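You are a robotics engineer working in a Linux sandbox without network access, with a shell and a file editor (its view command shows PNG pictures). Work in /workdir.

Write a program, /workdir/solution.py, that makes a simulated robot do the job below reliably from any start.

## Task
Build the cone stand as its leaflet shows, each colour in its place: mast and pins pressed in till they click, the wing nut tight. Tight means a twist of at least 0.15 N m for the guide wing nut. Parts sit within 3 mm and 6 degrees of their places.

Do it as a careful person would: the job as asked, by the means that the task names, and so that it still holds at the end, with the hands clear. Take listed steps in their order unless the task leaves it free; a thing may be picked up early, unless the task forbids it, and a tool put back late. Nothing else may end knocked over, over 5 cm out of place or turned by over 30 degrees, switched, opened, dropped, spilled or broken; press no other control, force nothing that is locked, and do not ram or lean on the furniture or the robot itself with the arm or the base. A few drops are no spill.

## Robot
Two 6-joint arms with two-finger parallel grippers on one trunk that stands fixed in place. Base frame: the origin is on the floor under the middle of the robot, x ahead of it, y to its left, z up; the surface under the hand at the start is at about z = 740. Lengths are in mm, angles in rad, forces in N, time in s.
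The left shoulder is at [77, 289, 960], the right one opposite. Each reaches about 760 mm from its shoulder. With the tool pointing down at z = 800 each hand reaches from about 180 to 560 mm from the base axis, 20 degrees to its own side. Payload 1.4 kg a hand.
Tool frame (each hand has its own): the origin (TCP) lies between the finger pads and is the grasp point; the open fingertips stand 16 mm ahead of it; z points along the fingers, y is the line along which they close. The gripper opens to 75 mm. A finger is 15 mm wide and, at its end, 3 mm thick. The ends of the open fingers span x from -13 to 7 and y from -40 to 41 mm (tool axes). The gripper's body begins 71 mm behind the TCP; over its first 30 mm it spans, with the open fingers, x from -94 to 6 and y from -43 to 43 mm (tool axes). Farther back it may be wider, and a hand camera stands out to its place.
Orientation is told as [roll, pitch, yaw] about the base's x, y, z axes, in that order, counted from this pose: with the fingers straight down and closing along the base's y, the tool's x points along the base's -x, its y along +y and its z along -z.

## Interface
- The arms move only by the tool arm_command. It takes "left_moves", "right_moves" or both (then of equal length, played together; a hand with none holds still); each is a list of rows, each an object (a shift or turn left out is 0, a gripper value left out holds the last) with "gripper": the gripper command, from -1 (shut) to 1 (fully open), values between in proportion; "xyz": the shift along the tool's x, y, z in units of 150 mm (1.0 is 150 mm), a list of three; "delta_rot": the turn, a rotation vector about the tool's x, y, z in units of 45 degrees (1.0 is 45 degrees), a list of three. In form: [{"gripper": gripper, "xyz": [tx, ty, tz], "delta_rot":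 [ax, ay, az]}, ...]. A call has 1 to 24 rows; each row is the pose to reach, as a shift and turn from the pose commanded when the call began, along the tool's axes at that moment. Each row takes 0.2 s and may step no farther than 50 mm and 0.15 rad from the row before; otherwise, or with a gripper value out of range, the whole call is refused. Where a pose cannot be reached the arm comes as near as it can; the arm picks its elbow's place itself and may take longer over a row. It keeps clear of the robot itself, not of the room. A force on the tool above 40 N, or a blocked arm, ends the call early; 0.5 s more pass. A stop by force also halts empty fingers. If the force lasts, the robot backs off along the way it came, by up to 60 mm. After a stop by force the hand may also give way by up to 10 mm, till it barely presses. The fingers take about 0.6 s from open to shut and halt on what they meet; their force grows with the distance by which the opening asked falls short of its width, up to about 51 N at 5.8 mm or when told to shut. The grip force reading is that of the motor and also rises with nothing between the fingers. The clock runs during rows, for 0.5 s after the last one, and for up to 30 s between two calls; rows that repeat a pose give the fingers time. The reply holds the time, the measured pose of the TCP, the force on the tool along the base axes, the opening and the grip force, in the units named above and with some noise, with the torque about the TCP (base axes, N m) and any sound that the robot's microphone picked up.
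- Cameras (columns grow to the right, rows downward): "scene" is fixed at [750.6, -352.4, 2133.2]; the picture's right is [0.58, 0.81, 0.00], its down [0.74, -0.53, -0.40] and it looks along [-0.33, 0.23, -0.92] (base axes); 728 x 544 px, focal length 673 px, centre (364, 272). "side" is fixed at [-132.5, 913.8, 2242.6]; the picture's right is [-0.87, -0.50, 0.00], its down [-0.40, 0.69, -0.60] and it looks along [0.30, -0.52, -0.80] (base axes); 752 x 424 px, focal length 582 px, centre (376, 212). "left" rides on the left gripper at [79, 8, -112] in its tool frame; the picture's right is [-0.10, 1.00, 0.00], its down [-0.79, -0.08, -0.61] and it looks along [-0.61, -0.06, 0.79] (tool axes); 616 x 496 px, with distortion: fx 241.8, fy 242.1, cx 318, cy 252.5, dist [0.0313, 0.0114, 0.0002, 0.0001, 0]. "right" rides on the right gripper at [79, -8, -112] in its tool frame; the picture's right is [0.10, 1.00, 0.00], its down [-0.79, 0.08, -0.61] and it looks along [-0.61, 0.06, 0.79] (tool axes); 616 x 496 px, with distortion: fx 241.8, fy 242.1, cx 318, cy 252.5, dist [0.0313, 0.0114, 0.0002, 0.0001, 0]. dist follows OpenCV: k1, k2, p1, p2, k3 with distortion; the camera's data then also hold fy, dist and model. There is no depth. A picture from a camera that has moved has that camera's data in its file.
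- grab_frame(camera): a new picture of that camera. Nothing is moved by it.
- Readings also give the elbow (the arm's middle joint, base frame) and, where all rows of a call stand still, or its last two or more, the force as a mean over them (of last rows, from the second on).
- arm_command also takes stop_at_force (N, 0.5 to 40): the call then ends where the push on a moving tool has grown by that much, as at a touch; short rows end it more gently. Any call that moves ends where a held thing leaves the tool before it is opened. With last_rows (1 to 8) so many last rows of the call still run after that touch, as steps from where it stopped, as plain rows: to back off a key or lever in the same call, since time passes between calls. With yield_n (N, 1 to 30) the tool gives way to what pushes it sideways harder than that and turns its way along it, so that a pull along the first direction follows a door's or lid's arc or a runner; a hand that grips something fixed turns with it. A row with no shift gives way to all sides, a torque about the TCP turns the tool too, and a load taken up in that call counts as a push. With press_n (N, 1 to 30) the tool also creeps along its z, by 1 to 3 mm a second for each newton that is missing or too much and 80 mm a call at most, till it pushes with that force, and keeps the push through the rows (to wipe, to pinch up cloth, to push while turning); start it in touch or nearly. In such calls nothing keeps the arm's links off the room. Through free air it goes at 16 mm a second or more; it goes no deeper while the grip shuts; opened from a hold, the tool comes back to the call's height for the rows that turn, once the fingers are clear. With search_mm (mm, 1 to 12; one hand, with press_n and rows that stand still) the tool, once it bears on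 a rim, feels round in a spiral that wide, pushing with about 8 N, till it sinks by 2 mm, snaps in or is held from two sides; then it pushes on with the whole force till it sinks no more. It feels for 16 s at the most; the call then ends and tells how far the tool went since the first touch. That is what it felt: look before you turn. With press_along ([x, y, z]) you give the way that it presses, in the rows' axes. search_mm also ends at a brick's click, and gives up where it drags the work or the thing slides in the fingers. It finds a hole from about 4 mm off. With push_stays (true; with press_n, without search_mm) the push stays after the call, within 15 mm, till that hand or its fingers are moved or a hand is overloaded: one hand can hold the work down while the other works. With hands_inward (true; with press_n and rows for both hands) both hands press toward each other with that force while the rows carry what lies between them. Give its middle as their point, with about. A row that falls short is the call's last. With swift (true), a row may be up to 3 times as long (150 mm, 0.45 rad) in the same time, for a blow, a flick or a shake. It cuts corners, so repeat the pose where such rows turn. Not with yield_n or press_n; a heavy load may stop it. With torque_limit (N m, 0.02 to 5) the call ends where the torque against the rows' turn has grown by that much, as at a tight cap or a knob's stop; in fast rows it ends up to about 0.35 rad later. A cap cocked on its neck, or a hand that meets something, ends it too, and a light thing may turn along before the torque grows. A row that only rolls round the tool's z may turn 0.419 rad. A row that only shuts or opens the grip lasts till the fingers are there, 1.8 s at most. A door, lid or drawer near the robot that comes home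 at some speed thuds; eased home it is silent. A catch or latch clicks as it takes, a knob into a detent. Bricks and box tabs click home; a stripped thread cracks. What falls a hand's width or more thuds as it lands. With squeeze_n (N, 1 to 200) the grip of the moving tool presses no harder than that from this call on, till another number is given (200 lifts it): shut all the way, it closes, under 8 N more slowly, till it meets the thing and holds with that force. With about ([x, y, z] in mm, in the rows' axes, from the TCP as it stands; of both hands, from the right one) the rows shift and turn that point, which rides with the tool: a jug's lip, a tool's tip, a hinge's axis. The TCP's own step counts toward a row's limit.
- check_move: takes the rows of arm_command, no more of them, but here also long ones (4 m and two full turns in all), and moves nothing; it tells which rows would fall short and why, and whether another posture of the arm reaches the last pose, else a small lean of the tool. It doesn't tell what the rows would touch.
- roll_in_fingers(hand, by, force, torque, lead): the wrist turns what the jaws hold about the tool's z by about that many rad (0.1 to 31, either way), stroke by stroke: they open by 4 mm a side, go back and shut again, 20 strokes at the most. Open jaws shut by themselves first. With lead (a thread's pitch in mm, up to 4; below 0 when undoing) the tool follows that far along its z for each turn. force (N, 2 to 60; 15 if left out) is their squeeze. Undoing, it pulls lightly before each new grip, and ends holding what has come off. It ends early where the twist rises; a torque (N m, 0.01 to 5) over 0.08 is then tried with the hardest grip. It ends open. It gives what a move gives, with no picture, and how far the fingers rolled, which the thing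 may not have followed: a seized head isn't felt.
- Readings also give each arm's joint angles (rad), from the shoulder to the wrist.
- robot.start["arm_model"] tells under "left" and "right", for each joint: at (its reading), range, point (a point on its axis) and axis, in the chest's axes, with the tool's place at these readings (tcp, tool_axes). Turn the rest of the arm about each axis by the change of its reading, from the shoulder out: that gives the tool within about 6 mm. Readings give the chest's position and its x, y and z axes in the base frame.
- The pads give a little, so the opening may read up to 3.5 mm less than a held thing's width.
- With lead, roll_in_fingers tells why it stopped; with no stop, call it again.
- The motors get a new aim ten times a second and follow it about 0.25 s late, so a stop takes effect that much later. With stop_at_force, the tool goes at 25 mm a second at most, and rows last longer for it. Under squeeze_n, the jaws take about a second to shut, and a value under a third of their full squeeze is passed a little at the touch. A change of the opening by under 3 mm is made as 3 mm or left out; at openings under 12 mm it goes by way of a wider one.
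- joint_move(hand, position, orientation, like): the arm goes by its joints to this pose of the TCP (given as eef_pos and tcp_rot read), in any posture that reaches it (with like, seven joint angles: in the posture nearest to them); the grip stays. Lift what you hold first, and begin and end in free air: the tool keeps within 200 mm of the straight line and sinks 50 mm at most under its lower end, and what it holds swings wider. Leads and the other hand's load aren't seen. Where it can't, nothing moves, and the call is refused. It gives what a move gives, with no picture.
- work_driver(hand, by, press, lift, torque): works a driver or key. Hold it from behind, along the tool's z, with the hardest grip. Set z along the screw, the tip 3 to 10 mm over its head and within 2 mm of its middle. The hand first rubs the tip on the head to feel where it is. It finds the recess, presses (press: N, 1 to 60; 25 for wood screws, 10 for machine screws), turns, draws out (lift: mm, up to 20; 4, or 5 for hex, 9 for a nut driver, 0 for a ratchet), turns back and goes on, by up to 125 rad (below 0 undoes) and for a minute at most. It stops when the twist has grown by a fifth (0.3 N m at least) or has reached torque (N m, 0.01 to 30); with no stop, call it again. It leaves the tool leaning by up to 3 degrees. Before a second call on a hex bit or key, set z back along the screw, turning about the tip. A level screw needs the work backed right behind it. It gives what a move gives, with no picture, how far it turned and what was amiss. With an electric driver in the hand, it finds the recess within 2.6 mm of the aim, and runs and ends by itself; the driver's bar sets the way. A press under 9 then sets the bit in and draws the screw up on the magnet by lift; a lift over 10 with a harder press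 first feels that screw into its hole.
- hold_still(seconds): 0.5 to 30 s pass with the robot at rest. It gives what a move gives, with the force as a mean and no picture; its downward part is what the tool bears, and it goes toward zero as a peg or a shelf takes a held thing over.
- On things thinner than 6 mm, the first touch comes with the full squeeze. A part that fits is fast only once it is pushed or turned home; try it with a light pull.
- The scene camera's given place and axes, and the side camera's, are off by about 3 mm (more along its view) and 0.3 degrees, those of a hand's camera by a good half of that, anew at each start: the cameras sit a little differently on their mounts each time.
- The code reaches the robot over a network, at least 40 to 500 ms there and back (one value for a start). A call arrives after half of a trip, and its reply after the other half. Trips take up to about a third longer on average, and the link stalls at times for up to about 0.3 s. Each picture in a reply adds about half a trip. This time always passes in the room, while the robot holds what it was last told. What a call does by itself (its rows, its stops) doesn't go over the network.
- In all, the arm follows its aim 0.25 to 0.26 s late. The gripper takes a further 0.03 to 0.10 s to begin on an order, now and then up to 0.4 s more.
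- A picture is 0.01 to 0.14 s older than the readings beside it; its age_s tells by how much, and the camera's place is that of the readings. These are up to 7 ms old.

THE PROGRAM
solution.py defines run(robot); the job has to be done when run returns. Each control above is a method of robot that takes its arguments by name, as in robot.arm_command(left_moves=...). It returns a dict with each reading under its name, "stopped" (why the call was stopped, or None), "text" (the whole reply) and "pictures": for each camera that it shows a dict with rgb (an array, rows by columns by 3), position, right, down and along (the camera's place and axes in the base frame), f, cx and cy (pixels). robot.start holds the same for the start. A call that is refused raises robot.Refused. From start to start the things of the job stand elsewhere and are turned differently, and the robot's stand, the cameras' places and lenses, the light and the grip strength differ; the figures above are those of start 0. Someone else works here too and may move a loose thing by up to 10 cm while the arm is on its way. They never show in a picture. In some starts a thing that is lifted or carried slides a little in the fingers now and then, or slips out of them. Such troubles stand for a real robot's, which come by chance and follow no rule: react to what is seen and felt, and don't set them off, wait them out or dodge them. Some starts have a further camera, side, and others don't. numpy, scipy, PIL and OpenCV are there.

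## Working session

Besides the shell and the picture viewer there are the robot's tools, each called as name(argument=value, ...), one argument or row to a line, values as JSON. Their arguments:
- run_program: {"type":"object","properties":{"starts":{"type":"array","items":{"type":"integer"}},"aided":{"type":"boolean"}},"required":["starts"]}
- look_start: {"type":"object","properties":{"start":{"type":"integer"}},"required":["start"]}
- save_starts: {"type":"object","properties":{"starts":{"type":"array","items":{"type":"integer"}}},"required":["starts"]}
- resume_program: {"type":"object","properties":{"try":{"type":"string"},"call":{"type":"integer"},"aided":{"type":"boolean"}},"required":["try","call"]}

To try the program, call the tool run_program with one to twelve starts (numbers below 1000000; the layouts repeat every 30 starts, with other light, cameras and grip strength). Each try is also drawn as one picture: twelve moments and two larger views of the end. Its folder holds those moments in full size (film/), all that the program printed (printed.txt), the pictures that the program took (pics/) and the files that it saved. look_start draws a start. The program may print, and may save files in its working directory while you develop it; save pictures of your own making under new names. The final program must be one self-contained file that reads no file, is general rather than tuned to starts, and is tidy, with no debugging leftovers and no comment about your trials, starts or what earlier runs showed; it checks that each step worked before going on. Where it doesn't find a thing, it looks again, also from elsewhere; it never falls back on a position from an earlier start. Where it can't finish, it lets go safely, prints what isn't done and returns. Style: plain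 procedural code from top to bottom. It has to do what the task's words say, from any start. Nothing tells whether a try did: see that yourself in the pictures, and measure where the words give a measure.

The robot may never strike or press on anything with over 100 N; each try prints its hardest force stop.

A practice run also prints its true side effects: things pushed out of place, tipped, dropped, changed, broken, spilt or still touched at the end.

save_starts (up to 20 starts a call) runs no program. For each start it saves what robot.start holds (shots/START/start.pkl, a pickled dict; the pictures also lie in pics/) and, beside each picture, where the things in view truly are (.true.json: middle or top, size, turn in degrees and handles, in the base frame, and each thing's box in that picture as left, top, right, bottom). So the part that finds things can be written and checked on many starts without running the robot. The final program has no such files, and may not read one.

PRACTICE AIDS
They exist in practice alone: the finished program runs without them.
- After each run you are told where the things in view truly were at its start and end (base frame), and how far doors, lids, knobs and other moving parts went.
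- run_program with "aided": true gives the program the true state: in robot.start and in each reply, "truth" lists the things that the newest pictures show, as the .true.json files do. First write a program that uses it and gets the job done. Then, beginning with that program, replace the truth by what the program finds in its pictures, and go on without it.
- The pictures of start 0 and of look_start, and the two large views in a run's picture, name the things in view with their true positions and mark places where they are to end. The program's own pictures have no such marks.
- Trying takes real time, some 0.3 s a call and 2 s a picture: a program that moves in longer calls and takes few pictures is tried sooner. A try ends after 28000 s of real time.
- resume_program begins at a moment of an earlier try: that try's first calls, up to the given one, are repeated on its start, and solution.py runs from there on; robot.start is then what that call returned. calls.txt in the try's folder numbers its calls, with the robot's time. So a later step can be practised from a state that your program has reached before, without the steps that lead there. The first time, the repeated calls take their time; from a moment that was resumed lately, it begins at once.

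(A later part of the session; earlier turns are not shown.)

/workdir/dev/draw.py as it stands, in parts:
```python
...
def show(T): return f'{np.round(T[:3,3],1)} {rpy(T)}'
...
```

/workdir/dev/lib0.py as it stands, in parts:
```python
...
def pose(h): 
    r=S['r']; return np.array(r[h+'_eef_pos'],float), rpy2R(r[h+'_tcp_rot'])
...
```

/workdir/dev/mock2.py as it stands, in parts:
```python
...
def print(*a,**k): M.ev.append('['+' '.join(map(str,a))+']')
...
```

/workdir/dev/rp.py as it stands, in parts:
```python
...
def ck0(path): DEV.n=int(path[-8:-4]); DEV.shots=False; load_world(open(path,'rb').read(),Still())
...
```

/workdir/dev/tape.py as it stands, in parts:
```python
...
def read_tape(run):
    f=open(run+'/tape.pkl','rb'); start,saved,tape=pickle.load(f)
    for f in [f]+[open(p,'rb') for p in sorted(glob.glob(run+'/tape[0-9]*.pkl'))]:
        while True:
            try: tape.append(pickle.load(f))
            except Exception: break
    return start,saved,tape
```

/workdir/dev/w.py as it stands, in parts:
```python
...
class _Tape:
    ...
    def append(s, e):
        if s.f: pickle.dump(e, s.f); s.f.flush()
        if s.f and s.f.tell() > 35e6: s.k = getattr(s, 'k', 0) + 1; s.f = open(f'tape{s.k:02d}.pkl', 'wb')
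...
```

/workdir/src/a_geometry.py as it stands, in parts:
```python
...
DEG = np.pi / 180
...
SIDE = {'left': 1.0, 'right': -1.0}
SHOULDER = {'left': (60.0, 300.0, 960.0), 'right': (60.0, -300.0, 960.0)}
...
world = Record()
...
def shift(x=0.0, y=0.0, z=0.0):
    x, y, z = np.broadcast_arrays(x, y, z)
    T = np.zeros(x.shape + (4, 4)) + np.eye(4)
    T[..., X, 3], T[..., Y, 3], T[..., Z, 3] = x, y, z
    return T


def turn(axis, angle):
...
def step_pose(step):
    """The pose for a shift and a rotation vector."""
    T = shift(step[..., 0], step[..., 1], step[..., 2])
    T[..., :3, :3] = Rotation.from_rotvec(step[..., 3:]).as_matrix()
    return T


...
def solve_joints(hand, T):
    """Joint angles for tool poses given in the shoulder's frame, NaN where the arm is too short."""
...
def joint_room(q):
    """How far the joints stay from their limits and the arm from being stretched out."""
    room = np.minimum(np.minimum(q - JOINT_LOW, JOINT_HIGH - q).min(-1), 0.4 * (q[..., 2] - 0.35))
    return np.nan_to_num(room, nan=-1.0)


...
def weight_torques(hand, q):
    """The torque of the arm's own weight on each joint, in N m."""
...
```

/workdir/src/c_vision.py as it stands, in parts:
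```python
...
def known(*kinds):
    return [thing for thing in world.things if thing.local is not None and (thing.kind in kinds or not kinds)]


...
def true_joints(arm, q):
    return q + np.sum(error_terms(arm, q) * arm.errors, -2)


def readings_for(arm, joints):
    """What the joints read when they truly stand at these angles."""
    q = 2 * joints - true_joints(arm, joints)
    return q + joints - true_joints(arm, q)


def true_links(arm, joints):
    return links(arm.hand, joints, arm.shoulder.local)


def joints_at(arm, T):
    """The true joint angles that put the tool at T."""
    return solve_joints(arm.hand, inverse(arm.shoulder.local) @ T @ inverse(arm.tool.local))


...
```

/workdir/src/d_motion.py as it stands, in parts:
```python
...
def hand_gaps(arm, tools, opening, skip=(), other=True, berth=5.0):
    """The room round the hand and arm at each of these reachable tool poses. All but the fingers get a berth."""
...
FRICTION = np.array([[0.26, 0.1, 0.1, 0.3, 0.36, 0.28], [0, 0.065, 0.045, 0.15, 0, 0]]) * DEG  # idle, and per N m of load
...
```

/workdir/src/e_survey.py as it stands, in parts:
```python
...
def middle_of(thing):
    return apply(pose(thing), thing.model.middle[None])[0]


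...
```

```bash
cd /workdir && sed -n 138,356p runs/036_start82/log.txt | cut -c1-210; cat dev/w.py
```

```text
[81] PLAN collar right 12 1.1 [ 397.2 -399.2  768.6] [-179.9  -29.8   89.8]
[82]     r 12  t 199.3 [416.8, -408.6, 853.0] F [-5.2, 2.5, -1.2] M [-0.12, -0.05, 0.07] w 41.9 0.0
[83]     r 11  t 202.1 [390.7, -424.6, 800.7] F [-4.0, 3.7, 1.4] M [-0.09, -0.03, 0.06] w 41.9 0.2
[84]   fit right coll:0.79/52
[84] moved [-0.2 -0.5 -0.9] [-0.2  0.1  0.1] [0.31 0.53 0.25 0.84 0.63 1.02]
[85]     r 4  t 204.1 [391.3, -410.4, 779.5] F [0.2, -1.0, 1.5] M [-0.01, 0.03, 0.03] w 41.9 0.1
[86]   fit right coll:0.82/52
[86] moved [-0.5 -0.5 -1.3] [-0.3  0.2  0.2] [0.27 0.47 0.22 0.79 0.53 1.01]
[87]     r 3  t 205.8 [390.3, -404.4, 770.3] F [0.0, -0.6, 1.5] M [-0.04, 0.08, 0.09] w 41.9 0.0
[87]       off [-0.14 -1.49  2.72]
[88]     r 2  t 206.9 [390.5, -403.1, 767.2] F [-0.7, 0.4, 1.6] M [-0.03, 0.02, 0.09] w 41.9 0.0
[88]       off [ 0.02 -0.2  -0.38]
[88] off [-0.4  0.   0.2] [-0.  -0.1  0.2]
[89]     r 1 {'squeeze_n': 12} t 208.9 [389.7, -402.4, 765.2] F [-1.1, 0.1, 0.8] M [-0.03, 0.05, -0.02] w 25.9 9.8
[90]     r 5  t 210.6 [389.6, -401.4, 779.7] F [-0.1, -1.5, -2.7] M [-0.03, -0.01, 0.07] w 25.9 10.2
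[91]   fit right coll:0.85/48
[91] in hand [ 0.8  0.  -2.2] [-0.1 -0.2  0.4] [0.67 0.23 0.27 0.63 0.98 0.75]
[92]     r 16  t 215.4 [569.2, -279.8, 914.9] F [-5.9, -1.1, -3.6] M [0.08, 0.02, -0.03] w 25.9 10.5
[93]     r 17  t 219.5 [620.0, -32.9, 1032.6] F [1.1, 1.0, 2.4] M [-0.06, 0.06, 0.02] w 25.9 9.9
[94]   fit right coll:0.80/49
[94] in hand [ 0.7  0.1 -2. ] [-0.  -0.2  0.3] [0.68 0.22 0.27 0.53 1.02 0.76]
[94] rel [ 2.23  1.9  62.7 ] [1.01 0.3  0.38 0.56 1.03 1.15]
[94]       off [2.73 1.76 9.75]
[95]     r 4  t 221.3 [617.3, -35.9, 1024.6] F [6.6, 3.7, 1.6] M [-0.03, 0.06, -0.07] w 25.9 9.6
[95]       off [-0.87  0.3   0.07]
[96]   fit right coll:0.77/49
[96] in hand [ 0.5  0.1 -1.8] [-0.  -0.2  0.2] [0.7  0.21 0.28 0.48 1.06 0.76]
[96] rel [-1.66  0.8  52.76] [0.99 0.27 0.39 0.5  1.07 1.13]
[96]       off [-1.09  0.87  3.74]
[97]     r 2  t 222.7 [618.0, -37.1, 1020.4] F [4.9, 3.5, 1.3] M [-0.09, 0.05, -0.06] w 25.9 9.6
[97]       off [-1.01  0.78 -0.49]
[98]     r 2  t 223.8 [619.9, -38.1, 1023.2] F [-3.4, -2.6, -2.3] M [-0.03, 0.0, 0.01] w 25.9 9.9
[98]       off [0.98 0.12 3.9 ]
[99]     r 2  t 224.8 [619.6, -37.3, 1021.8] F [2.0, 1.3, 1.3] M [-0.02, 0.05, 0.03] w 25.9 10.3
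[99]       off [ 1.24 -0.01  0.9 ]
[100]     r 2  t 225.9 [616.5, -36.9, 1018.4] F [-4.9, -2.9, -1.9] M [0.03, -0.06, -0.01] w 25.9 10.4
[100] CHECKPOINT above collar cpu 45 wall 359
[101]     r 3  t 227.2 [619.0, -33.8, 1012.4] F [1.1, -0.5, 1.4] M [-0.05, 0.02, 0.02] w 25.9 10.4
[101]    sink [ 0.76  0.82 42.37]
[102]     r 3  t 228.5 [619.7, -33.3, 1005.8] F [0.2, 1.5, 2.2] M [-0.04, 0.02, -0.04] w 25.9 10.0
[102]    sink [ 1.17  1.21 35.76]
[103]     r 5  t 230.1 [622.8, -32.7, 994.8] F [2.9, 2.9, 4.1] M [0.02, 0.11, 0.03] w 25.9 10.0
[103]    sink [ 4.15  2.37 24.65]
[104]     r 4  t 231.6 [624.8, -35.1, 994.5] F [1.0, 2.9, 4.9] M [0.06, 0.11, 0.02] w 25.9 9.6
[105]     r 4  t 233.1 [624.3, -35.2, 993.4] F [-2.2, -0.3, 3.9] M [0.05, 0.0, -0.02] w 25.9 10.4
[105]    sink [ 4.5   2.43 22.94]
[106]     r 3  t 234.3 [623.8, -35.9, 995.0] F [-5.4, -2.5, -1.1] M [-0.02, -0.02, -0.08] w 25.9 10.4
[106] rel [ 3.98  1.92 23.17] [2.79 2.68 0.88 0.87 1.29 1.13]
[106]       off [4.68 1.66 0.09]
[107]     r 2  t 235.4 [621.7, -36.7, 995.9] F [5.6, 3.2, 1.5] M [-0.05, 0.03, -0.02] w 25.9 9.9
[107]       off [2.41 0.73 0.93]
[108]     r 2  t 236.5 [620.7, -36.4, 996.0] F [7.3, 4.6, 1.0] M [-0.08, 0.02, -0.03] w 25.9 10.2
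[108]       off [1.8  0.18 0.93]
[109]     r 2  t 237.6 [620.2, -35.1, 995.9] F [7.4, 4.6, 1.3] M [-0.07, 0.0, 0.01] w 25.9 10.2
[109]       off [1.71 0.64 0.84]
[110]     r 2  t 238.6 [619.4, -34.2, 996.0] F [1.9, -0.5, -1.9] M [0.02, -0.01, 0.05] w 25.9 10.3
[111]     r 3  t 239.9 [619.5, -33.8, 995.2] F [2.9, -0.3, 0.0] M [0.04, -0.04, -0.04] w 25.9 10.0
[112]     r 5  t 241.5 [619.6, -34.4, 993.8] F [2.0, -0.6, 3.0] M [0.01, -0.05, 0.03] w 25.9 10.8
[112]    sink [ 0.75  0.88 24.02]
[113]     r 2  t 242.6 [619.6, -34.4, 994.8] F [-4.3, -4.8, -3.2] M [0.03, -0.1, -0.03] w 25.9 9.8
[113]       off [2.86 0.68 0.05]
[114]     r 2  t 243.7 [619.1, -34.2, 996.1] F [6.5, 3.2, -1.1] M [-0.01, 0.02, 0.12] w 25.9 10.2
[114]       off [ 2.64  0.38 -0.33]
[115]     r 2  t 244.7 [618.7, -34.3, 997.2] F [10.8, 4.8, -0.4] M [-0.04, 0.0, 0.07] w 25.9 10.3
[115]       off [2.2  0.27 0.43]
[116]     r 2  t 245.8 [617.6, -34.7, 998.0] F [8.2, 2.5, -1.6] M [0.01, 0.01, 0.12] w 25.9 9.7
[116]       off [ 1.28 -0.4   1.22]
[117]     r 2  t 246.9 [617.2, -34.6, 997.7] F [5.3, 1.1, -2.7] M [0.12, 0.01, 0.15] w 25.9 10.0
[118]     r 3  t 248.2 [618.0, -34.1, 996.8] F [6.5, 0.8, -0.5] M [0.02, 0.03, 0.05] w 25.9 10.2
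[119]     r 5  t 249.8 [618.6, -34.5, 995.1] F [8.5, 3.5, 2.3] M [0.03, -0.09, -0.01] w 25.9 10.0
[119]    sink [-0.13  0.56 25.19]
[120]     r 2  t 250.9 [617.9, -35.4, 997.7] F [-2.1, -3.4, -3.2] M [-0.02, 0.04, 0.02] w 25.9 9.9
[120]       off [0.46 1.23 0.01]
[121]     r 2  t 252.0 [618.7, -36.1, 997.5] F [2.0, -0.2, -2.5] M [-0.05, 0.0, -0.07] w 25.9 9.5
[121]       off [ 0.26  2.56 -0.04]
[122]     r 2  t 253.0 [619.0, -37.3, 998.0] F [1.4, -2.2, -2.7] M [0.0, 0.01, 0.06] w 25.9 9.9
[122]       off [0.52 1.37 0.36]
[123]     r 2  t 254.1 [619.5, -37.8, 998.1] F [9.6, 4.6, 1.0] M [0.04, -0.01, 0.05] w 25.9 10.5
[123]       off [0.96 0.83 0.17]
[124]     r 2  t 255.1 [619.0, -37.3, 998.1] F [2.4, -1.1, -3.5] M [0.05, -0.01, 0.06] w 25.9 10.0
[125]     r 3  t 256.4 [618.9, -36.9, 997.8] F [6.3, 1.7, 0.3] M [0.01, 0.07, 0.12] w 25.9 10.3
[126]     r 4  t 257.9 [618.6, -36.5, 996.8] F [3.1, 0.6, 0.2] M [0.04, -0.16, 0.03] w 25.9 10.0
[126]    sink [-0.27 -0.94 27.05]
[127]     r 3  t 259.1 [616.9, -36.6, 998.8] F [-0.8, -2.7, -2.9] M [-0.06, -0.04, 0.01] w 25.9 10.2
[127]       off [-1.14 -2.11 -0.02]
[128]     r 2  t 260.2 [618.7, -35.8, 998.2] F [-0.4, -4.4, -3.7] M [0.05, 0.05, 0.11] w 25.9 9.9
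[128]       off [ 1.56 -2.99  1.25]
[129]     r 2  t 261.3 [618.7, -35.4, 998.7] F [7.0, 0.7, -1.4] M [0.02, 0.03, 0.07] w 25.9 9.9
[129]       off [ 1.56 -2.59  1.75]
[130]     r 2  t 262.3 [618.7, -35.6, 999.3] F [9.2, 2.3, -1.8] M [0.04, 0.03, 0.05] w 25.9 10.4
[130]       off [ 1.47 -2.72  0.23]
[131]     r 2  t 263.4 [616.9, -35.4, 1000.2] F [10.1, 3.0, -0.8] M [-0.01, 0.02, 0.02] w 25.9 9.6
[132]     r 3  t 264.7 [618.4, -34.7, 998.2] F [8.2, 1.5, 1.4] M [0.01, -0.03, 0.04] w 25.9 9.7
[133]     r 5  t 266.4 [618.0, -35.2, 996.6] F [7.5, 1.4, 1.6] M [0.04, -0.12, 0.02] w 25.9 10.7
[133]    sink [-0.07 -0.85 24.79]
[134]     r 4  t 267.8 [619.0, -35.7, 994.7] F [3.3, 1.2, 2.1] M [0.08, -0.1, -0.03] w 25.9 9.9
[135]     r 4  t 269.2 [618.5, -35.5, 994.4] F [6.6, 2.3, 2.6] M [0.04, -0.04, 0.04] w 25.9 10.1
[135]    sink [ 0.26 -0.72 22.61]
[136]     r 4  t 270.7 [618.7, -36.1, 994.4] F [-2.9, -3.3, -2.1] M [0.03, -0.09, -0.01] w 25.9 10.1
[137]     r 4  t 272.2 [618.3, -35.7, 994.6] F [11.0, 3.4, 3.3] M [-0.01, 0.01, 0.05] w 25.9 10.2
[137]    sink [ 0.26 -0.83 22.79]
[138]     r 2  t 273.2 [618.4, -36.0, 995.7] F [1.5, -2.9, -2.9] M [0.02, -0.07, 0.0] w 25.9 9.8
[138]       off [0.36 0.11 0.01]
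[139]     r 3  t 274.5 [618.5, -36.4, 995.5] F [-2.5, -3.6, -3.0] M [-0.03, -0.07, -0.05] w 25.9 10.0
[140]     r 4  t 276.0 [617.9, -35.6, 995.3] F [9.5, 2.7, 2.0] M [0.07, -0.1, -0.06] w 25.9 9.5
[140]    sink [-1.45  0.67 25.61]
[141]     r 3  t 277.2 [617.3, -35.8, 996.8] F [-3.0, -5.1, -3.3] M [0.06, -0.09, -0.1] w 25.9 10.0
[141]       off [-2.47 -0.3  -0.05]
[142]     r 2  t 278.3 [616.8, -35.6, 997.6] F [-0.9, -4.2, -4.9] M [0.01, 0.0, 0.09] w 25.9 10.4
[142]       off [-2.31 -1.95  0.76]
[143]     r 2  t 279.4 [618.0, -35.2, 997.2] F [-1.1, -4.8, -3.3] M [-0.03, 0.01, 0.08] w 25.9 9.9
[143]       off [-0.65 -2.49  0.31]
[144]     r 2  t 280.4 [618.1, -34.9, 997.2] F [0.0, -4.7, -1.8] M [0.01, 0.0, 0.03] w 25.9 10.6
[144]       off [-0.53 -2.14 -0.14]
[145]     r 2  t 281.5 [618.2, -34.5, 997.5] F [1.2, -3.5, -2.2] M [0.01, 0.03, -0.04] w 25.9 10.3
[146]     r 3  t 282.8 [618.8, -33.0, 995.3] F [3.2, -0.4, 0.2] M [-0.04, -0.04, -0.03] w 25.9 10.2
[146]    sink [ 0.47  0.82 24.3 ]
[147]     r 4  t 284.2 [620.3, -32.7, 992.0] F [6.1, 1.6, 2.4] M [-0.01, -0.03, -0.02] w 25.9 10.2
[148]     r 4  t 285.7 [619.8, -32.1, 991.0] F [5.4, 0.9, 1.2] M [0.03, -0.17, -0.02] w 25.9 10.5
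[148]    sink [ 1.42  2.18 20.09]
[149]     r 4  t 287.2 [620.3, -32.4, 991.1] F [2.5, 0.3, 1.8] M [-0.03, -0.08, -0.02] w 25.9 10.0
[150]     r 4  t 288.6 [619.9, -32.4, 989.4] F [6.8, 1.7, 1.1] M [0.04, -0.12, 0.0] w 25.9 10.0
[150]    sink [ 1.04  2.52 17.76]
[151]     r 4  t 290.1 [620.3, -32.4, 989.0] F [0.8, -0.9, 1.9] M [0.0, -0.03, 0.04] w 25.9 10.0
[152]     r 4  t 291.6 [619.9, -31.9, 988.9] F [6.6, 1.2, 1.0] M [0.05, -0.12, -0.02] w 25.9 10.1
[152]    sink [ 1.33  2.75 18.34]
[153]     r 2  t 292.7 [620.4, -32.2, 990.0] F [-0.2, -4.0, -2.1] M [-0.01, -0.01, -0.02] w 25.9 10.3
[153]       off [0.96 2.42 0.01]
[154]     r 2  t 293.7 [620.9, -33.5, 991.0] F [3.7, 0.0, -2.0] M [-0.04, -0.02, 0.01] w 25.9 10.5
[154]       off [ 0.12  3.74 -1.02]
[155]     r 2  t 294.8 [620.2, -35.4, 994.6] F [10.7, 4.7, 0.1] M [-0.08, -0.01, -0.01] w 25.9 10.0
[155]       off [-0.48  1.99  2.5 ]
[156]     r 2  t 295.9 [620.4, -35.4, 993.3] F [-1.6, -3.4, -2.3] M [-0.03, -0.01, 0.11] w 25.9 9.7
[156]       off [-0.33  2.11  3.32]
[157]     r 2  t 296.9 [620.5, -35.4, 993.3] F [1.8, -1.0, -0.2] M [0.01, -0.01, 0.07] w 25.9 10.4
[158]     r 3  t 298.2 [620.6, -35.6, 993.2] F [2.3, -0.2, 0.8] M [0.01, 0.02, 0.05] w 25.9 10.2
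[159]     r 4  t 299.7 [620.2, -34.7, 992.3] F [6.0, 1.7, 2.0] M [0.07, -0.13, -0.01] w 25.9 10.0
[159]    sink [ 0.62  1.72 22.52]
[160]     r 3  t 301.1 [619.2, -35.0, 994.6] F [5.8, 1.2, -0.4] M [0.02, 0.0, -0.01] w 25.9 10.4
[161]     l 17  t 305.2 [598.2, 58.3, 1004.1] F [-8.6, 0.7, -3.4] M [0.03, 0.06, 0.07] w 18.1 0.0
[162]   fit left coll:0.80/37
[162] in hand [ 0.1  0.1 -1.3] [-0.2 -0.   0.1] [0.57 0.24 0.34 0.51 0.92 0.74]
[162] rel [-1.94  1.87 24.49] [1.16 3.47 0.6  1.05 0.96 1.05]
[162]       off [1.55 1.79 0.01]
[163]     r 2  t 306.7 [619.1, -35.0, 994.6] F [-1.0, -3.2, -3.7] M [-0.02, 0.02, 0.01] w 25.9 9.5
[163]       off [ 1.26  1.62 -0.08]
[164]     r 2  t 307.8 [619.2, -34.4, 995.0] F [5.9, -0.4, -1.9] M [0.08, -0.07, 0.13] w 25.9 10.7
[164]       off [2.19 0.04 1.57]
[165]     r 2  t 308.9 [619.2, -34.2, 995.5] F [10.2, 2.2, -1.3] M [-0.01, -0.02, 0.08] w 25.9 9.8
[165]       off [ 2.32 -0.19  1.23]
[166]     r 2  t 309.9 [617.7, -34.1, 996.9] F [11.5, 4.5, -0.1] M [-0.01, -0.01, 0.03] w 25.9 10.5
[167]     r 3  t 311.2 [617.9, -34.0, 996.6] F [10.2, 3.2, -0.6] M [0.03, -0.01, 0.07] w 25.9 10.3
[168]     r 5  t 312.9 [618.0, -34.1, 993.8] F [5.2, -0.2, -0.5] M [-0.01, -0.17, 0.02] w 25.9 10.3
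[168]    sink [-2.14 -0.22 22.61]
[169]     r 4  t 314.3 [619.8, -34.4, 989.2] F [6.5, 3.3, 1.5] M [0.07, -0.12, 0.02] w 25.9 9.7
[170]     r 4  t 315.8 [619.3, -34.3, 987.8] F [6.9, 1.2, 1.2] M [0.07, -0.13, 0.06] w 25.9 10.2
[170]    sink [-0.85  0.14 16.53]
[171]     r 4  t 317.3 [619.8, -34.6, 988.0] F [-2.3, -3.6, -1.7] M [0.03, -0.09, -0.01] w 25.9 10.2
[172]     r 4  t 318.7 [619.1, -34.3, 987.8] F [4.6, 0.7, 0.4] M [0.03, -0.16, 0.05] w 25.9 10.4
[172]    sink [-1.14  0.55 16.45]
[173]     r 3  t 320.0 [619.6, -34.9, 989.2] F [1.8, -1.7, -2.3] M [0.02, -0.03, 0.03] w 25.9 9.8
[173]       off [ 0.66  3.51 -0.01]
[174]     r 3  t 321.2 [616.8, -35.4, 990.4] F [0.2, -2.1, -3.6] M [-0.07, -0.03, -0.04] w 25.9 10.3
[174]       off [-2.99  3.57  3.28]
[175]     r 3  t 322.5 [619.6, -37.4, 989.7] F [-1.4, -1.6, -4.9] M [0.08, -0.09, 0.01] w 25.9 10.5
[175]       off [-0.6   2.67  2.5 ]
[176]     r 2  t 323.6 [620.1, -37.5, 989.6] F [2.5, 0.8, -1.6] M [0.0, -0.01, -0.06] w 25.9 10.3
[176]       off [-0.16  2.54  2.37]
[177]     r 2  t 324.6 [620.5, -38.2, 989.1] F [1.1, -1.7, -1.8] M [0.02, -0.01, -0.02] w 25.9 10.3
[178]     r 3  t 325.9 [621.0, -38.5, 988.7] F [3.6, 1.0, -0.6] M [-0.02, 0.0, 0.03] w 25.9 9.9
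[179]     r 4  t 327.4 [620.1, -36.8, 987.9] F [5.1, 1.9, 0.1] M [0.01, -0.16, -0.05] w 25.9 10.0
[179]    sink [-1.1  -1.35 18.31]
[180]     r 3  t 328.6 [620.4, -36.9, 989.4] F [-0.2, -2.5, -3.2] M [-0.07, -0.03, -0.01] w 25.9 10.2
[180]       off [ 0.4  -3.75  0.01]
[181]     r 2  t 329.7 [619.4, -34.4, 989.1] F [-3.1, -5.3, -3.3] M [0.07, -0.12, 0.14] w 25.9 10.2
[181]       off [ 0.22 -3.32 -0.33]
[182]     r 2  t 330.8 [620.2, -34.3, 989.0] F [-4.5, -5.6, -3.8] M [0.07, -0.05, 0.11] w 25.9 9.6
[182]       off [ 0.98 -3.16 -0.45]
[183]     r 2  t 331.8 [620.0, -34.1, 989.7] F [3.9, -1.5, -2.3] M [-0.01, 0.01, 0.05] w 25.9 10.2
[183]       off [ 0.74 -3.09 -1.91]
[184]     r 2  t 332.9 [620.0, -33.7, 990.8] F [10.4, 1.6, -1.8] M [0.05, 0.01, 0.09] w 25.9 9.8
[185]     r 3  t 334.2 [619.7, -33.4, 990.9] F [10.4, 2.3, -0.1] M [0.01, 0.02, 0.05] w 25.9 10.1
[186]     r 6  t 336.0 [619.3, -33.8, 988.6] F [8.7, 3.0, 1.3] M [0.04, -0.13, 0.03] w 25.9 10.8
[186]    sink [-1.17  0.08 17.03]
[187]     r 4  t 337.5 [620.5, -34.4, 982.3] F [6.2, 3.0, 1.8] M [0.09, -0.11, -0.09] w 25.9 10.1
[187]    sink [-0.34  0.48 10.74]
[188]     r 4  t 339.0 [620.7, -34.2, 976.8] F [4.2, 1.7, 0.9] M [0.03, -0.11, 0.01] w 25.9 9.6
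[189]     r 4  t 340.4 [619.8, -33.8, 975.5] F [9.9, 3.3, 3.3] M [0.05, -0.11, 0.02] w 25.9 9.9
[189]    sink [-0.57  0.35  3.91]
[190]     r 3  t 341.7 [620.4, -34.4, 975.6] F [-2.1, -2.8, -0.5] M [-0.02, -0.07, 0.0] w 25.9 9.9
[191]     r 4  t 343.2 [620.0, -33.8, 975.1] F [9.7, 3.8, 3.1] M [0.02, 0.03, 0.0] w 25.9 10.3
[191]    sink [-1.29  1.79  3.47]
[191] stop 0 grip [-8.2  0.  14.9] [180.  60. 180.] had [-6.9 -0.1 14.3] [-179.7   60.  -179.8]
[192]     r 1 {'squeeze_n': 4} t 344.5 [619.9, -33.9, 975.0] F [7.0, 1.5, 2.1] M [0.05, -0.1, -0.02] w 25.9 5.7
[193]     r 2  t 345.6 [620.1, -34.0, 975.6] F [4.8, 1.3, 1.0] M [0.07, -0.1, -0.03] w 25.9 5.7
[194]   fit right coll:0.65/48
[194] in hand [ 0.1  0.2 -0.7] [-0.2  0.1  0. ] [1.4  0.22 0.7  0.47 3.04 0.75]
[194] rel [  0.2   -0.35 161.09]
[194] CHECKPOINT pivoted cpu 47 wall 639
[195]     r 16  t 349.8 [619.3, -33.3, 933.1] F [0.3, -1.4, 1.7] M [0.07, -0.1, 0.03] w 25.9 6.2
[196]     r 15  t 353.5 [618.2, -32.6, 878.3] F [2.3, 1.0, 2.1] M [-0.02, -0.07, 0.03] w 25.9 6.2
[196]    sink [-1.31 -0.72 65.12]
[197]     r 3  t 354.8 [618.0, -33.0, 879.9] F [2.6, -0.2, -1.0] M [-0.02, -0.05, -0.03] w 25.9 5.4
[198]     r 4  t 356.2 [612.6, -32.6, 878.0] F [7.5, 2.3, -0.7] M [-0.01, -0.06, -0.07] w 25.9 6.1
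[198]    sink [-7.5  -1.25 63.02]
[199]     r 3  t 357.5 [611.5, -32.1, 878.5] F [2.8, -1.5, -2.1] M [0.0, -0.08, 0.05] w 25.9 6.8
[200]     r 4  t 358.9 [605.8, -32.1, 876.2] F [9.8, 3.9, -0.1] M [0.04, -0.09, 0.02] w 25.9 5.9
[200]    sink [-14.56  -1.19  61.29]
[201]     r 3  t 360.2 [601.5, -32.4, 879.1] F [12.7, 5.9, -4.2] M [-0.03, 0.03, -0.05] w 25.9 6.0
[202]     l 6  t 362.1 [590.1, 55.1, 894.8] F [6.9, -0.2, -0.6] M [0.02, 0.03, -0.01] w 18.1 0.0
[203]   load 0.52 [-10.  -0.  20.] [0. 0. 0.]
[203]   home collar 0.70 gain 0.13 [-1.01  0.03  0.88 -0.5   2.85  0.51]
[203]   fit left coll:0.79/44
[203] in hand [-9.6  0.1 16.6] [-0.7  4.1  0.4] [0.82 0.38 0.93 1.16 1.56 1.07]
[203] rel [-0.81 -1.06 63.69] [0.65 1.3  0.57 1.32 1.56 1.27]
[203]       off [-0.26 -1.05  0.01]
[204]     r 4  t 365.3 [585.7, -32.3, 865.2] F [-0.1, 0.7, -0.5] M [0.0, -0.01, -0.02] w 3.2 0.0 stopped in row 4 (right hand): the held thing left the tool; the commanded pose is now the measured one
[204] TROUBLE the collar has left the fingers
[204] CHECKPOINT trouble cpu 47 wall 690


# ================================================================ development wrapper
import pickle, io, zlib, base64, time, traceback, os
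np.set_printoptions(precision=2, suppress=True, linewidth=200)
class _P(pickle.Pickler):
    def persistent_id(s, o):
        if o is Record: return 'Record'
        if o is world.robot: return 'robot'
        if isinstance(o, Record):
            for k, m in MODELS.items():
                if o is m: return 'M' + k
    def reducer_override(s, o):
        return (Record, (), o.__dict__) if isinstance(o, Record) else NotImplemented
class _U(pickle.Unpickler):
    def persistent_load(s, i): return Record if i == 'Record' else s.robot if i == 'robot' else MODELS[i[1:]]
def dump_world():
    b = io.BytesIO(); _P(b).dump(world.__dict__); return zlib.compress(b.getvalue(), 1)
def load_world(data, robot):
    u = _U(io.BytesIO(zlib.decompress(data))); u.robot = robot; world.__dict__.clear(); world.__dict__.update(u.load())
class _Tape:
    f = None
    def append(s, e):
        if s.f: pickle.dump(e, s.f); s.f.flush()
        if s.f and s.f.tell() > 35e6: s.k = getattr(s, 'k', 0) + 1; s.f = open(f'tape{s.k:02d}.pkl', 'wb')
DEV = Record(n=0, lines=[], tape=_Tape(), shots=True, truth=None, t0=time.process_time(), last=None, w0=time.time())
def log(*a): DEV.lines.append(f'[{DEV.n}] ' + ' '.join(str(x) for x in a))
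def checkpoint(name=''):
    open(f'ck_{DEV.n:04d}.bin', 'wb').write(dump_world()); log('CHECKPOINT', name, 'cpu %.0f wall %.0f' % (time.process_time() - DEV.t0, time.time() - DEV.w0), 'MB', __import__('resource').getrusage(0).ru_maxrss // 1024); flush()
def flush():
    open('log.txt', 'w').write('\n'.join(DEV.lines) + '\n')
class Spy:
    def __init__(s, r): s.r, s.start, s.Refused = r, r.start, r.Refused
    def __getattr__(s, name):
        def call(**k):
            DEV.n += 1
            if DEV.n > getattr(DEV, 'cap', 1150): raise RuntimeError('call cap')
            try: rep = getattr(s.r, name)(**k)
            except s.Refused as e:
                log('REFUSED', name, e); DEV.tape.append((name, k, str(e))); raise
            DEV.truth = rep.get('truth', DEV.truth)
            DEV.tape.append((name, k, {a: ({c: {**p, 'rgb': cv2.imencode('.png', p['rgb'], [cv2.IMWRITE_PNG_COMPRESSION, 1])[1]} for c, p in v.items()} if a == 'pictures' else v) for a, v in rep.items()}))
            if name != 'grab_frame' and 'left_eef_pos' in rep:
                DEV.last = rep
                for h in SIDE:
                    if h + '_moves' in k or k.get('hand') == h:
                        extra = [l for l in rep['text'].split('\n') if not l.startswith(('left', 'right', 'chest', 't:'))]
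                        log('   ', h[0], len(k.get(h + '_moves', ())), {a: (np.round(v, 2).tolist() if a != 'hand' else v) for a, v in k.items() if not a.endswith('_moves')} or '', 't', rep['t'], rep[h + '_eef_pos'], 'F', rep[h + '_ft_force'], 'M', rep[h + '_moment'], 'w', rep[h + '_width'], rep[h + '_finger_force'], *extra)
            return rep
        return call
_fit = fit
def fit(pictures, things=None, trial=False):
    v = _fit(pictures, things, trial)
    for p in pictures:
        if DEV.shots and not trial: cv2.imwrite(f'o{DEV.n:04d}_{p.name}.jpg', drawn(p, 1.5), [cv2.IMWRITE_JPEG_QUALITY, 85])
        if not getattr(DEV, 'keep', 0): p.sights = []
    if trial: return v
    log('  fit', '+'.join(p.name for p in pictures), ' '.join(f'{t.kind[:4]}:{q:.2f}/{a:.0f}' for t, (q, a) in v.items() if t.kind != 'finger' and (q < 0.55 or things is not None or t is getattr(world, 'work', None))))
    return v
def dev_main(robot, body, saved=None):
    spy = Spy(robot); DEV.tape.f = open('tape.pkl', 'wb'); DEV.tape.append((robot.start, saved, []))
    try:
        if saved:
            DEV.n = saved[0]; load_world(base64.b64decode(saved[1]), spy)
        body(spy)
    except Exception:
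        tb = traceback.format_exc(); print(tb[-700:]); log(tb)
    try: checkpoint('end')
    except Exception: flush()
def list_things():
    for t in world.things: log(t.kind, None if t.local is None else show(pose(t)), sig(t, world.base) if t.local is not None else '')
```

```bash
cd /workdir && cat dev/rp.py dev/sub.py && cat > /tmp/a.py <<'E'
import sys; sys.path.insert(0,'/workdir/dev')
import rp; from rp import *
ck0('/workdir/runs/036_start82/ck_0194.bin')
arm=world.arms['right']; T=pose(arm.tool); print(show(T), show(pose(world.arms['left'].tool)))
for dz in (0,-40,-60,-80,-97,-110,-150):
    tools=(shift(z=dz)@T)[None]
    print(dz, hand_gaps(arm,tools,26,(arm.load,*known('mast')),True,0), hand_gaps(arm,tools,26,(arm.load,*known('mast')),False,0))
for t in known(): print(t.kind, middle_of(t).round())
E
OMP_NUM_THREADS=1 python3 /tmp/a.py
```

```text
"""offline: load sources + wrapper; ck(path) restores a checkpoint; Tape replays a run"""
import sys,glob,os,pickle
g=sys.modules['__main__'].__dict__
for f in sorted(glob.glob('/workdir/src/[a-z]_*.py'))+['/workdir/dev/draw.py','/workdir/dev/w.py']:
    exec(compile(open(f).read(),f,'exec'),g)
exec('''
class Refused(Exception): pass
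class Done(BaseException): pass
def untape(rep):
    if isinstance(rep,str): raise Refused(rep)
    return {**rep,'pictures':{c:{**p,'rgb':cv2.imdecode(p['rgb'],1)} for c,p in rep.get('pictures',{}).items()}}
class Tape:
    Refused=Refused
    def __init__(s,run,at=None):
        s.start,s.saved,s.tape=__import__('tape').read_tape(run); s.first=s.saved[0] if s.saved else 0; s.i=0 if at is None else at-s.first
    def reply(s,n): return untape(s.tape[n-1-s.first][2])
    def picture(s,n):
        (name,data),=s.reply(n)['pictures'].items(); return develop(name,data)
    def __getattr__(s,name):
        def call(**k):
            if s.i>=len(s.tape) or s.tape[s.i][0]!=name: print('tape ends/diverges at',s.i+s.first+1,name); raise Done
            s.i+=1; return untape(s.tape[s.i-1][2])
        return call
def ck(path):
    run=os.path.dirname(path); n=int(path[-8:-4]); t=Tape(run,n); DEV.n=n; load_world(open(path,'rb').read(),Spy(t)); os.makedirs('/tmp/rp',exist_ok=True); os.chdir('/tmp/rp'); return t
def out(): print('\\n'.join(l[:230] for l in DEV.lines)); DEV.lines.clear()
''',g)
exec('''
class Still:
    Refused=Refused; start={}
def ck0(path): DEV.n=int(path[-8:-4]); DEV.shots=False; load_world(open(path,'rb').read(),Still())
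''',g)
def sub(p,*pairs):
    p='/workdir/src/'+[f for f in __import__('os').listdir('/workdir/src') if f.startswith(p)][0] if len(p)==1 else p
    s=open(p).read()
    for a,b in zip(pairs[::2],pairs[1::2]):
        assert s.count(a)==1,(p,a,s.count(a)); s=s.replace(a,b)
    open(p,'w').write(s)
[626.1 -38.2 961.8] [180.   61.7 177.2] [602.2  60.5 998.9] [-179.8   59.8  105.4]
0 [34.28] [40.]
-40 [24.42] [40.]
-60 [23.47] [40.]
-80 [27.45] [40.]
-97 [29.45] [40.]
-110 [30.5] [40.]
-150 [14.12] [14.12]
trunk [  35.    0. 1348.]
base [590. -38. 763.]
table [ 717. -270.  725.]
neighbours [761. 586. 887.]
leaflet [826. -84. 870.]
board [ 497. -336.  751.]
rack [400. -74. 745.]
mast [635. -39. 870.]
guide [434. -76. 758.]
holder [ 737. -416.  765.]
holder [ 554. -263.  773.]
holder [ 325. -352.  769.]
dish [377. 137. 748.]
dish [609. 192. 748.]
dish [499. 179. 748.]
gold [487. 297. 798.]
blue [718. 322. 797.]
white [383. 280. 798.]
collar [634. -38. 954.]
pin [ 632. -336.  799.]
pin [ 632. -404.  798.]
pin [ 632. -267.  798.]
pad [ 467. -408.  760.]
pad [ 467. -336.  760.]
pad [ 467. -264.  760.]
washer [ 387. -336.  757.]
```

```bash
cd /workdir && sed -n '193,206p' runs/036_start82/calls.txt | cut -c1-260; cat > /tmp/a.py <<'E'
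import sys; sys.path.insert(0,'/workdir/dev')
import rp; from rp import *
ck0('/workdir/runs/036_start82/ck_0194.bin')
arm=world.arms['right']; T=pose(arm.tool)
print(world.arms['left'].q)
for dz in (0,-40,-60,-80,-97,-110,-150):
    tools=(shift(z=dz)@T)[None]
    q=readings_for(arm,joints_at(arm,tools))
    print(dz, q, joint_room(q))
    fr=true_links(arm,joints_at(arm,tools)[0]); print([f[:3,3].round() for f in fr])
a=world.arms['left']; fr=true_links(a,true_joints(a,a.q)); print([f[:3,3].round() for f in fr])
E
OMP_NUM_THREADS=1 python3 /tmp/a.py; ls runs/036_start82/ | grep -i "o01[6-9]\|o020"; grep -n "def hand_balls" -B22 -A22 src/b_shapes.py
```

```text
193 345.6 s arm_command
194 345.8 s grab_frame
195 349.8 s arm_command
196 353.5 s arm_command
197 354.8 s arm_command
198 356.2 s arm_command
199 357.5 s arm_command
200 358.9 s arm_command
201 360.2 s arm_command
202 362.1 s arm_command
203 362.4 s grab_frame
204 365.3 s arm_command
205 365.5 s grab_frame
206 371.0 s arm_command
[ 0.24  0.89  0.7   0.84  0.7  -0.75]
0 [[0.56 0.71 1.23 0.15 2.1  0.34]] [0.35]
[array([  72., -302.,  959.]), array([  89., -292.,  959.]), array([ 236., -197., 1157.]), array([ 447.,  -65., 1121.]), array([ 500.,  -32., 1080.]), array([ 500.,  -32., 1080.]), array([624., -38., 962.])]
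-40 [[0.56 0.75 1.33 0.02 2.1  0.34]] [0.39]
[array([  72., -302.,  959.]), array([  89., -292.,  959.]), array([ 242., -193., 1151.]), array([ 447.,  -65., 1081.]), array([ 500.,  -32., 1040.]), array([ 500.,  -32., 1040.]), array([624., -38., 922.])]
-60 [[ 0.56  0.78  1.37 -0.04  2.1   0.34]] [0.41]
[array([  72., -302.,  959.]), array([  89., -292.,  959.]), array([ 246., -190., 1146.]), array([ 447.,  -65., 1061.]), array([ 500.,  -32., 1020.]), array([ 500.,  -32., 1020.]), array([624., -38., 902.])]
-80 [[ 0.56  0.81  1.4  -0.1   2.1   0.34]] [0.42]
[array([  72., -302.,  959.]), array([  89., -292.,  959.]), array([ 250., -187., 1140.]), array([ 447.,  -65., 1041.]), array([ 500.,  -32., 1000.]), array([ 500.,  -32., 1000.]), array([624., -38., 882.])]
-97 [[ 0.56  0.84  1.42 -0.15  2.1   0.34]] [0.43]
[array([  72., -302.,  959.]), array([  89., -292.,  959.]), array([ 255., -185., 1135.]), array([ 447.,  -65., 1024.]), array([500., -32., 983.]), array([500., -32., 983.]), array([624., -38., 865.])]
-110 [[ 0.56  0.86  1.43 -0.19  2.1   0.34]] [0.43]
[array([  72., -302.,  959.]), array([  89., -292.,  959.]), array([ 258., -182., 1130.]), array([ 447.,  -65., 1011.]), array([500., -32., 970.]), array([500., -32., 970.]), array([624., -38., 852.])]
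-150 [[ 0.56  0.94  1.45 -0.29  2.1   0.34]] [0.44]
[array([  72., -302.,  959.]), array([  89., -292.,  959.]), array([ 270., -175., 1112.]), array([447., -65., 971.]), array([500., -32., 930.]), array([500., -32., 930.]), array([624., -38., 812.])]
[array([ 67., 299., 956.]), array([ 87., 295., 956.]), array([ 286.,  248., 1123.]), array([ 525.,  191., 1178.]), array([ 570.,  180., 1121.]), array([ 570.,  180., 1121.]), array([601.,  62., 999.])]
o0162_left.jpg
o0194_right.jpg
o0203_left.jpg
o0205_scene.jpg
223-    return np.c_[np.linspace(a, b, count), np.full(count, radius)]
224-
225-
226-def finger_balls():
227-    rows = []
228-    for z, radius in ((14.3, 1.7), (10, 2), (5, 2.4), (-1, 2.8), (-8, 3.3), (-16, 4.3), (-26, 6), (-38, 8), (-52, 10)):
229-        far = np.interp(z, (-48, -40, -28, 16), (-90, -60, -45, -3)) + radius
230-        y = np.interp(z, (-48, -11, 16), (22.5, 7.4, 3.4)) - radius
231-        rows.append(row_of_balls((6 - radius, y, z), (far, y, z), radius, int(np.ceil((6 - far) / (2.4 * radius)))))
232-    return np.vstack(rows)
233-
234-
235-FINGER_BALLS = finger_balls()
236-HAND_BALLS = np.vstack([row_of_balls((-82, y, -75), (-6, y, -75), 14, 5) for y in (-30, -10, 10, 30)]
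237-                       + [row_of_balls((-44, 0, -105), (-44, 0, -185), 34, 4), [(-84, 0, -98, 22)],
238-                          row_of_balls((-5, -4, -122), (62, -7, -122), 8, 7), row_of_balls((82, -18, -122), (82, 2, -122), 17, 3)])
239-COLUMN = np.outer((-90, -45, 0), (0, 0, 1.0))
240-LINK_BALLS = {1: row_of_balls((0, 0, 60), (0, 0, 264), 44, 5),
241-              2: np.vstack([[(-30, 0, 10, 52)], row_of_balls((-60, 0, 50), (-60, 0, 200), 44, 4), [(-60, 0, 245, 52)]]),
242-              3: np.array([(-35, 0, 35, 42), (-55, 0, 74, 38), (-82, 0, 74, 38)], float)}
243-
244-
245:def hand_balls(hand, opening):
246-    """The fingers, then the rest of the hand, in the tool's frame."""
247-    one = FINGER_BALLS + (0, opening / 2, 0, 0)
248-    return np.vstack([one, one * (1, -1, 1, 1), HAND_BALLS * (1, -SIDE[hand], 1, 1)])
249-
250-
251-def arm_balls(frames):
252-    """Centres and radii of the balls that stand for the links."""
253-    return (np.concatenate([apply(frames[link], balls[:, :3]) for link, balls in LINK_BALLS.items()], -2),
254-            np.concatenate([balls[:, 3] for balls in LINK_BALLS.values()]))
```

View /workdir/runs/036_start82/o0203_left.jpg

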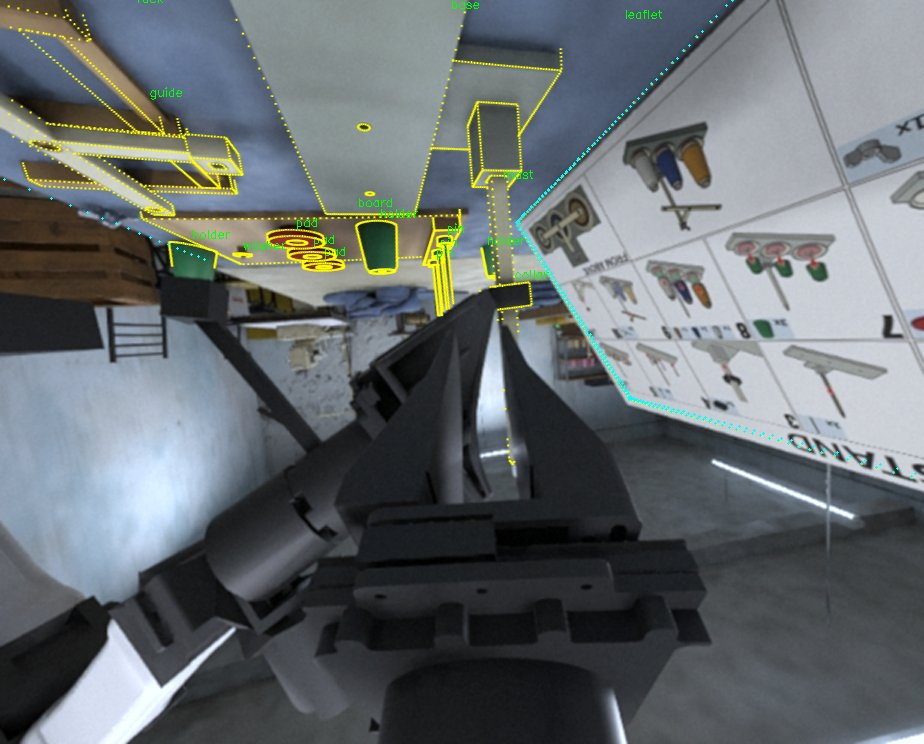

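```bash
cd /workdir && ls runs/03[3-8]*/tape*.pkl && cat > /tmp/a.py <<'E'
import sys; sys.path.insert(0,'/workdir/dev')
import rp, tape, glob, os
allr=[]
for run in sorted(set(os.path.dirname(p) for p in glob.glob('/workdir/runs/03[3-6]*/tape.pkl'))):
    start,saved,tp=tape.read_tape(run)
    if saved: continue
    def P(rep,h):
        T = shift(*np.subtract(rep[h + '_eef_pos'], SHOULDER[h])); T[:3, :3] = Rotation.from_euler('xyz', rep[h + '_tcp_rot']).as_matrix() @ turn(Y, np.pi)[:3, :3]; return T
    C={h:P(start,h) for h in SIDE}
    rows=[]
    for n,(name,k,rep) in enumerate(tp,1):
        if name!='arm_command' or isinstance(rep,str): continue
        for h in SIDE:
            if h+'_moves' in k:
                st=np.array([np.r_[np.array(r['xyz'])*150,np.array(r['delta_rot'])*np.pi/4] for r in k[h+'_moves']])
                qs=solve_joints(h,C[h]@step_pose(st)); C[h]=C[h]@step_pose(st[-1])
                if rep['stopped'] : C[h]=P(rep,h)
                q=solve_joints(h,P(rep,h)); 
                if 'out of reach' in rep['text']: print(run,n,[l for l in rep['text'].split('\n') if 'reach' in l])
                if len(qs)>=8 and abs(qs[-1]-qs[0]).max()>0.3 and not rep['stopped']:
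                    fr=FRICTION[0]+FRICTION[1]*abs(weight_torques(h,q))
                    d=qs[-1]-qs[-4]
                    rows.append(np.r_[n,(qs[-1]-q-np.clip(3*d,-fr,fr))/DEG])
    rows=np.array(rows); print(run,len(rows),'mean',np.nanmean(rows[:,1:],0),'sd',np.nanstd(rows[:,1:],0),'max',np.nanmax(abs(rows[:,1:]),0))
E
OMP_NUM_THREADS=1 python3 /tmp/a.py 2>&1 | cut -c1-330
```

```text
runs/033_start0/tape.pkl
runs/033_start2/tape.pkl
runs/033_start22/tape.pkl
runs/033_start25/tape.pkl
runs/033_start3/tape.pkl
runs/033_start6/tape.pkl
runs/033_start9/tape.pkl
runs/034_start2/tape.pkl
runs/034_start22/tape.pkl
runs/034_start25/tape.pkl
runs/034_start3/tape.pkl
runs/034_start6/tape.pkl
runs/034_start7/tape.pkl
runs/035_start0/tape.pkl
runs/035_start2/tape.pkl
runs/035_start22/tape.pkl
runs/035_start3/tape.pkl
runs/035_start6/tape.pkl
runs/036_start63/tape.pkl
runs/037_start6/tape.pkl
runs/038_start6/tape.pkl
/workdir/runs/033_start0 54 mean [ 0.07  0.02 -0.14  0.   -0.02  0.05] sd [0.36 0.37 0.63 0.45 0.44 0.3 ] max [1.14 0.83 2.46 1.   1.57 1.  ]
/workdir/runs/033_start2 27 mean [-0.09  0.01 -0.32  0.12 -0.07 -0.03] sd [0.21 0.31 0.57 0.35 0.26 0.3 ] max [0.53 0.72 1.37 0.71 0.67 0.99]
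/workdir/runs/033_start22 107 mean [ 0.02 -0.06 -0.08 -0.06  0.01  0.01] sd [0.35 0.42 0.79 0.55 0.35 0.32] max [1.33 1.34 3.68 2.71 1.35 0.81]
/workdir/runs/033_start25 20 mean [-0.09 -0.08 -0.18 -0.07 -0.16 -0.05] sd [0.25 0.27 0.3  0.34 0.43 0.22] max [0.55 0.47 0.77 0.9  1.19 0.51]
/workdir/runs/033_start3 20 mean [ 0.02  0.   -0.07 -0.07  0.    0.03] sd [0.33 0.44 0.61 0.4  0.3  0.21] max [0.93 1.   1.25 1.04 0.95 0.65]
/workdir/runs/033_start6 48 mean [-0.05 -0.   -0.12  0.03 -0.04 -0.03] sd [0.21 0.4  0.58 0.6  0.32 0.22] max [0.73 1.65 2.81 2.89 0.84 0.58]
/workdir/runs/033_start9 20 mean [-0.   -0.03  0.   -0.26 -0.13 -0.06] sd [0.3  0.3  0.44 0.57 0.41 0.34] max [0.75 0.57 1.02 1.67 0.96 0.76]
/workdir/runs/034_start2 33 mean [-0.02 -0.1  -0.14  0.   -0.07  0.01] sd [0.24 0.26 0.52 0.37 0.26 0.22] max [0.56 0.62 1.99 0.8  0.79 0.47]
/workdir/runs/034_start22 65 mean [-0.62 -0.21 -0.32  0.47  0.07 -0.44] sd [1.31 1.01 2.2  1.73 1.45 0.72] max [ 9.93  4.92  9.91  6.69 10.58  2.8 ]
/workdir/runs/034_start25 34 mean [ 0.16 -0.25  0.29 -0.08 -0.11  0.11] sd [0.42 0.42 0.97 0.42 0.32 0.31] max [1.27 1.58 2.35 1.16 1.06 1.09]
/workdir/runs/034_start3 25 mean [ 0.02 -0.05 -0.14  0.11  0.06 -0.01] sd [0.49 0.34 0.42 0.36 0.3  0.35] max [1.56 0.81 1.28 1.07 0.99 1.04]
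/workdir/runs/034_start6 44 mean [-0.04 -0.02 -0.11  0.06 -0.04 -0.04] sd [0.22 0.38 0.44 0.74 0.33 0.2 ] max [0.56 1.89 1.04 3.87 0.86 0.38]
/workdir/runs/034_start7 51 mean [-0.02  0.06 -0.27  0.14 -0.1  -0.01] sd [0.28 0.41 0.63 0.57 0.29 0.29] max [0.94 1.26 2.96 2.35 0.71 0.81]
/workdir/runs/035_start0 137 mean [-0.07  0.05 -0.36  0.18 -0.03  0.  ] sd [0.27 0.33 0.56 0.47 0.35 0.35] max [1.32 1.42 2.62 1.51 1.43 1.02]
/workdir/runs/035_start2 39 mean [ 0.03 -0.06 -0.09 -0.11  0.02  0.04] sd [0.24 0.34 0.38 0.31 0.31 0.25] max [0.78 1.46 1.3  0.98 0.63 0.51]
/workdir/runs/035_start22 38 mean [ 0.02  0.01 -0.23  0.11  0.02  0.02] sd [0.33 0.38 0.59 0.44 0.31 0.35] max [1.08 1.26 1.55 1.03 0.93 0.86]
/workdir/runs/035_start3 50 mean [-0.06 -0.03 -0.08  0.02 -0.06 -0.11] sd [0.3  0.41 0.53 0.49 0.25 0.3 ] max [0.88 1.19 1.91 1.68 0.72 0.81]
/workdir/runs/035_start6 98 mean [-0.36 -2.57  4.07 -3.25 -0.13  0.07] sd [0.99 2.74 4.44 3.66 1.25 0.5 ] max [ 7.68  7.05 12.02  8.9   7.85  2.14]
/workdir/runs/036_start63 20 mean [ 0.03 -0.02 -0.23 -0.01 -0.01  0.09] sd [0.23 0.28 0.34 0.35 0.25 0.24] max [0.68 0.62 0.99 0.76 0.56 0.67]
```

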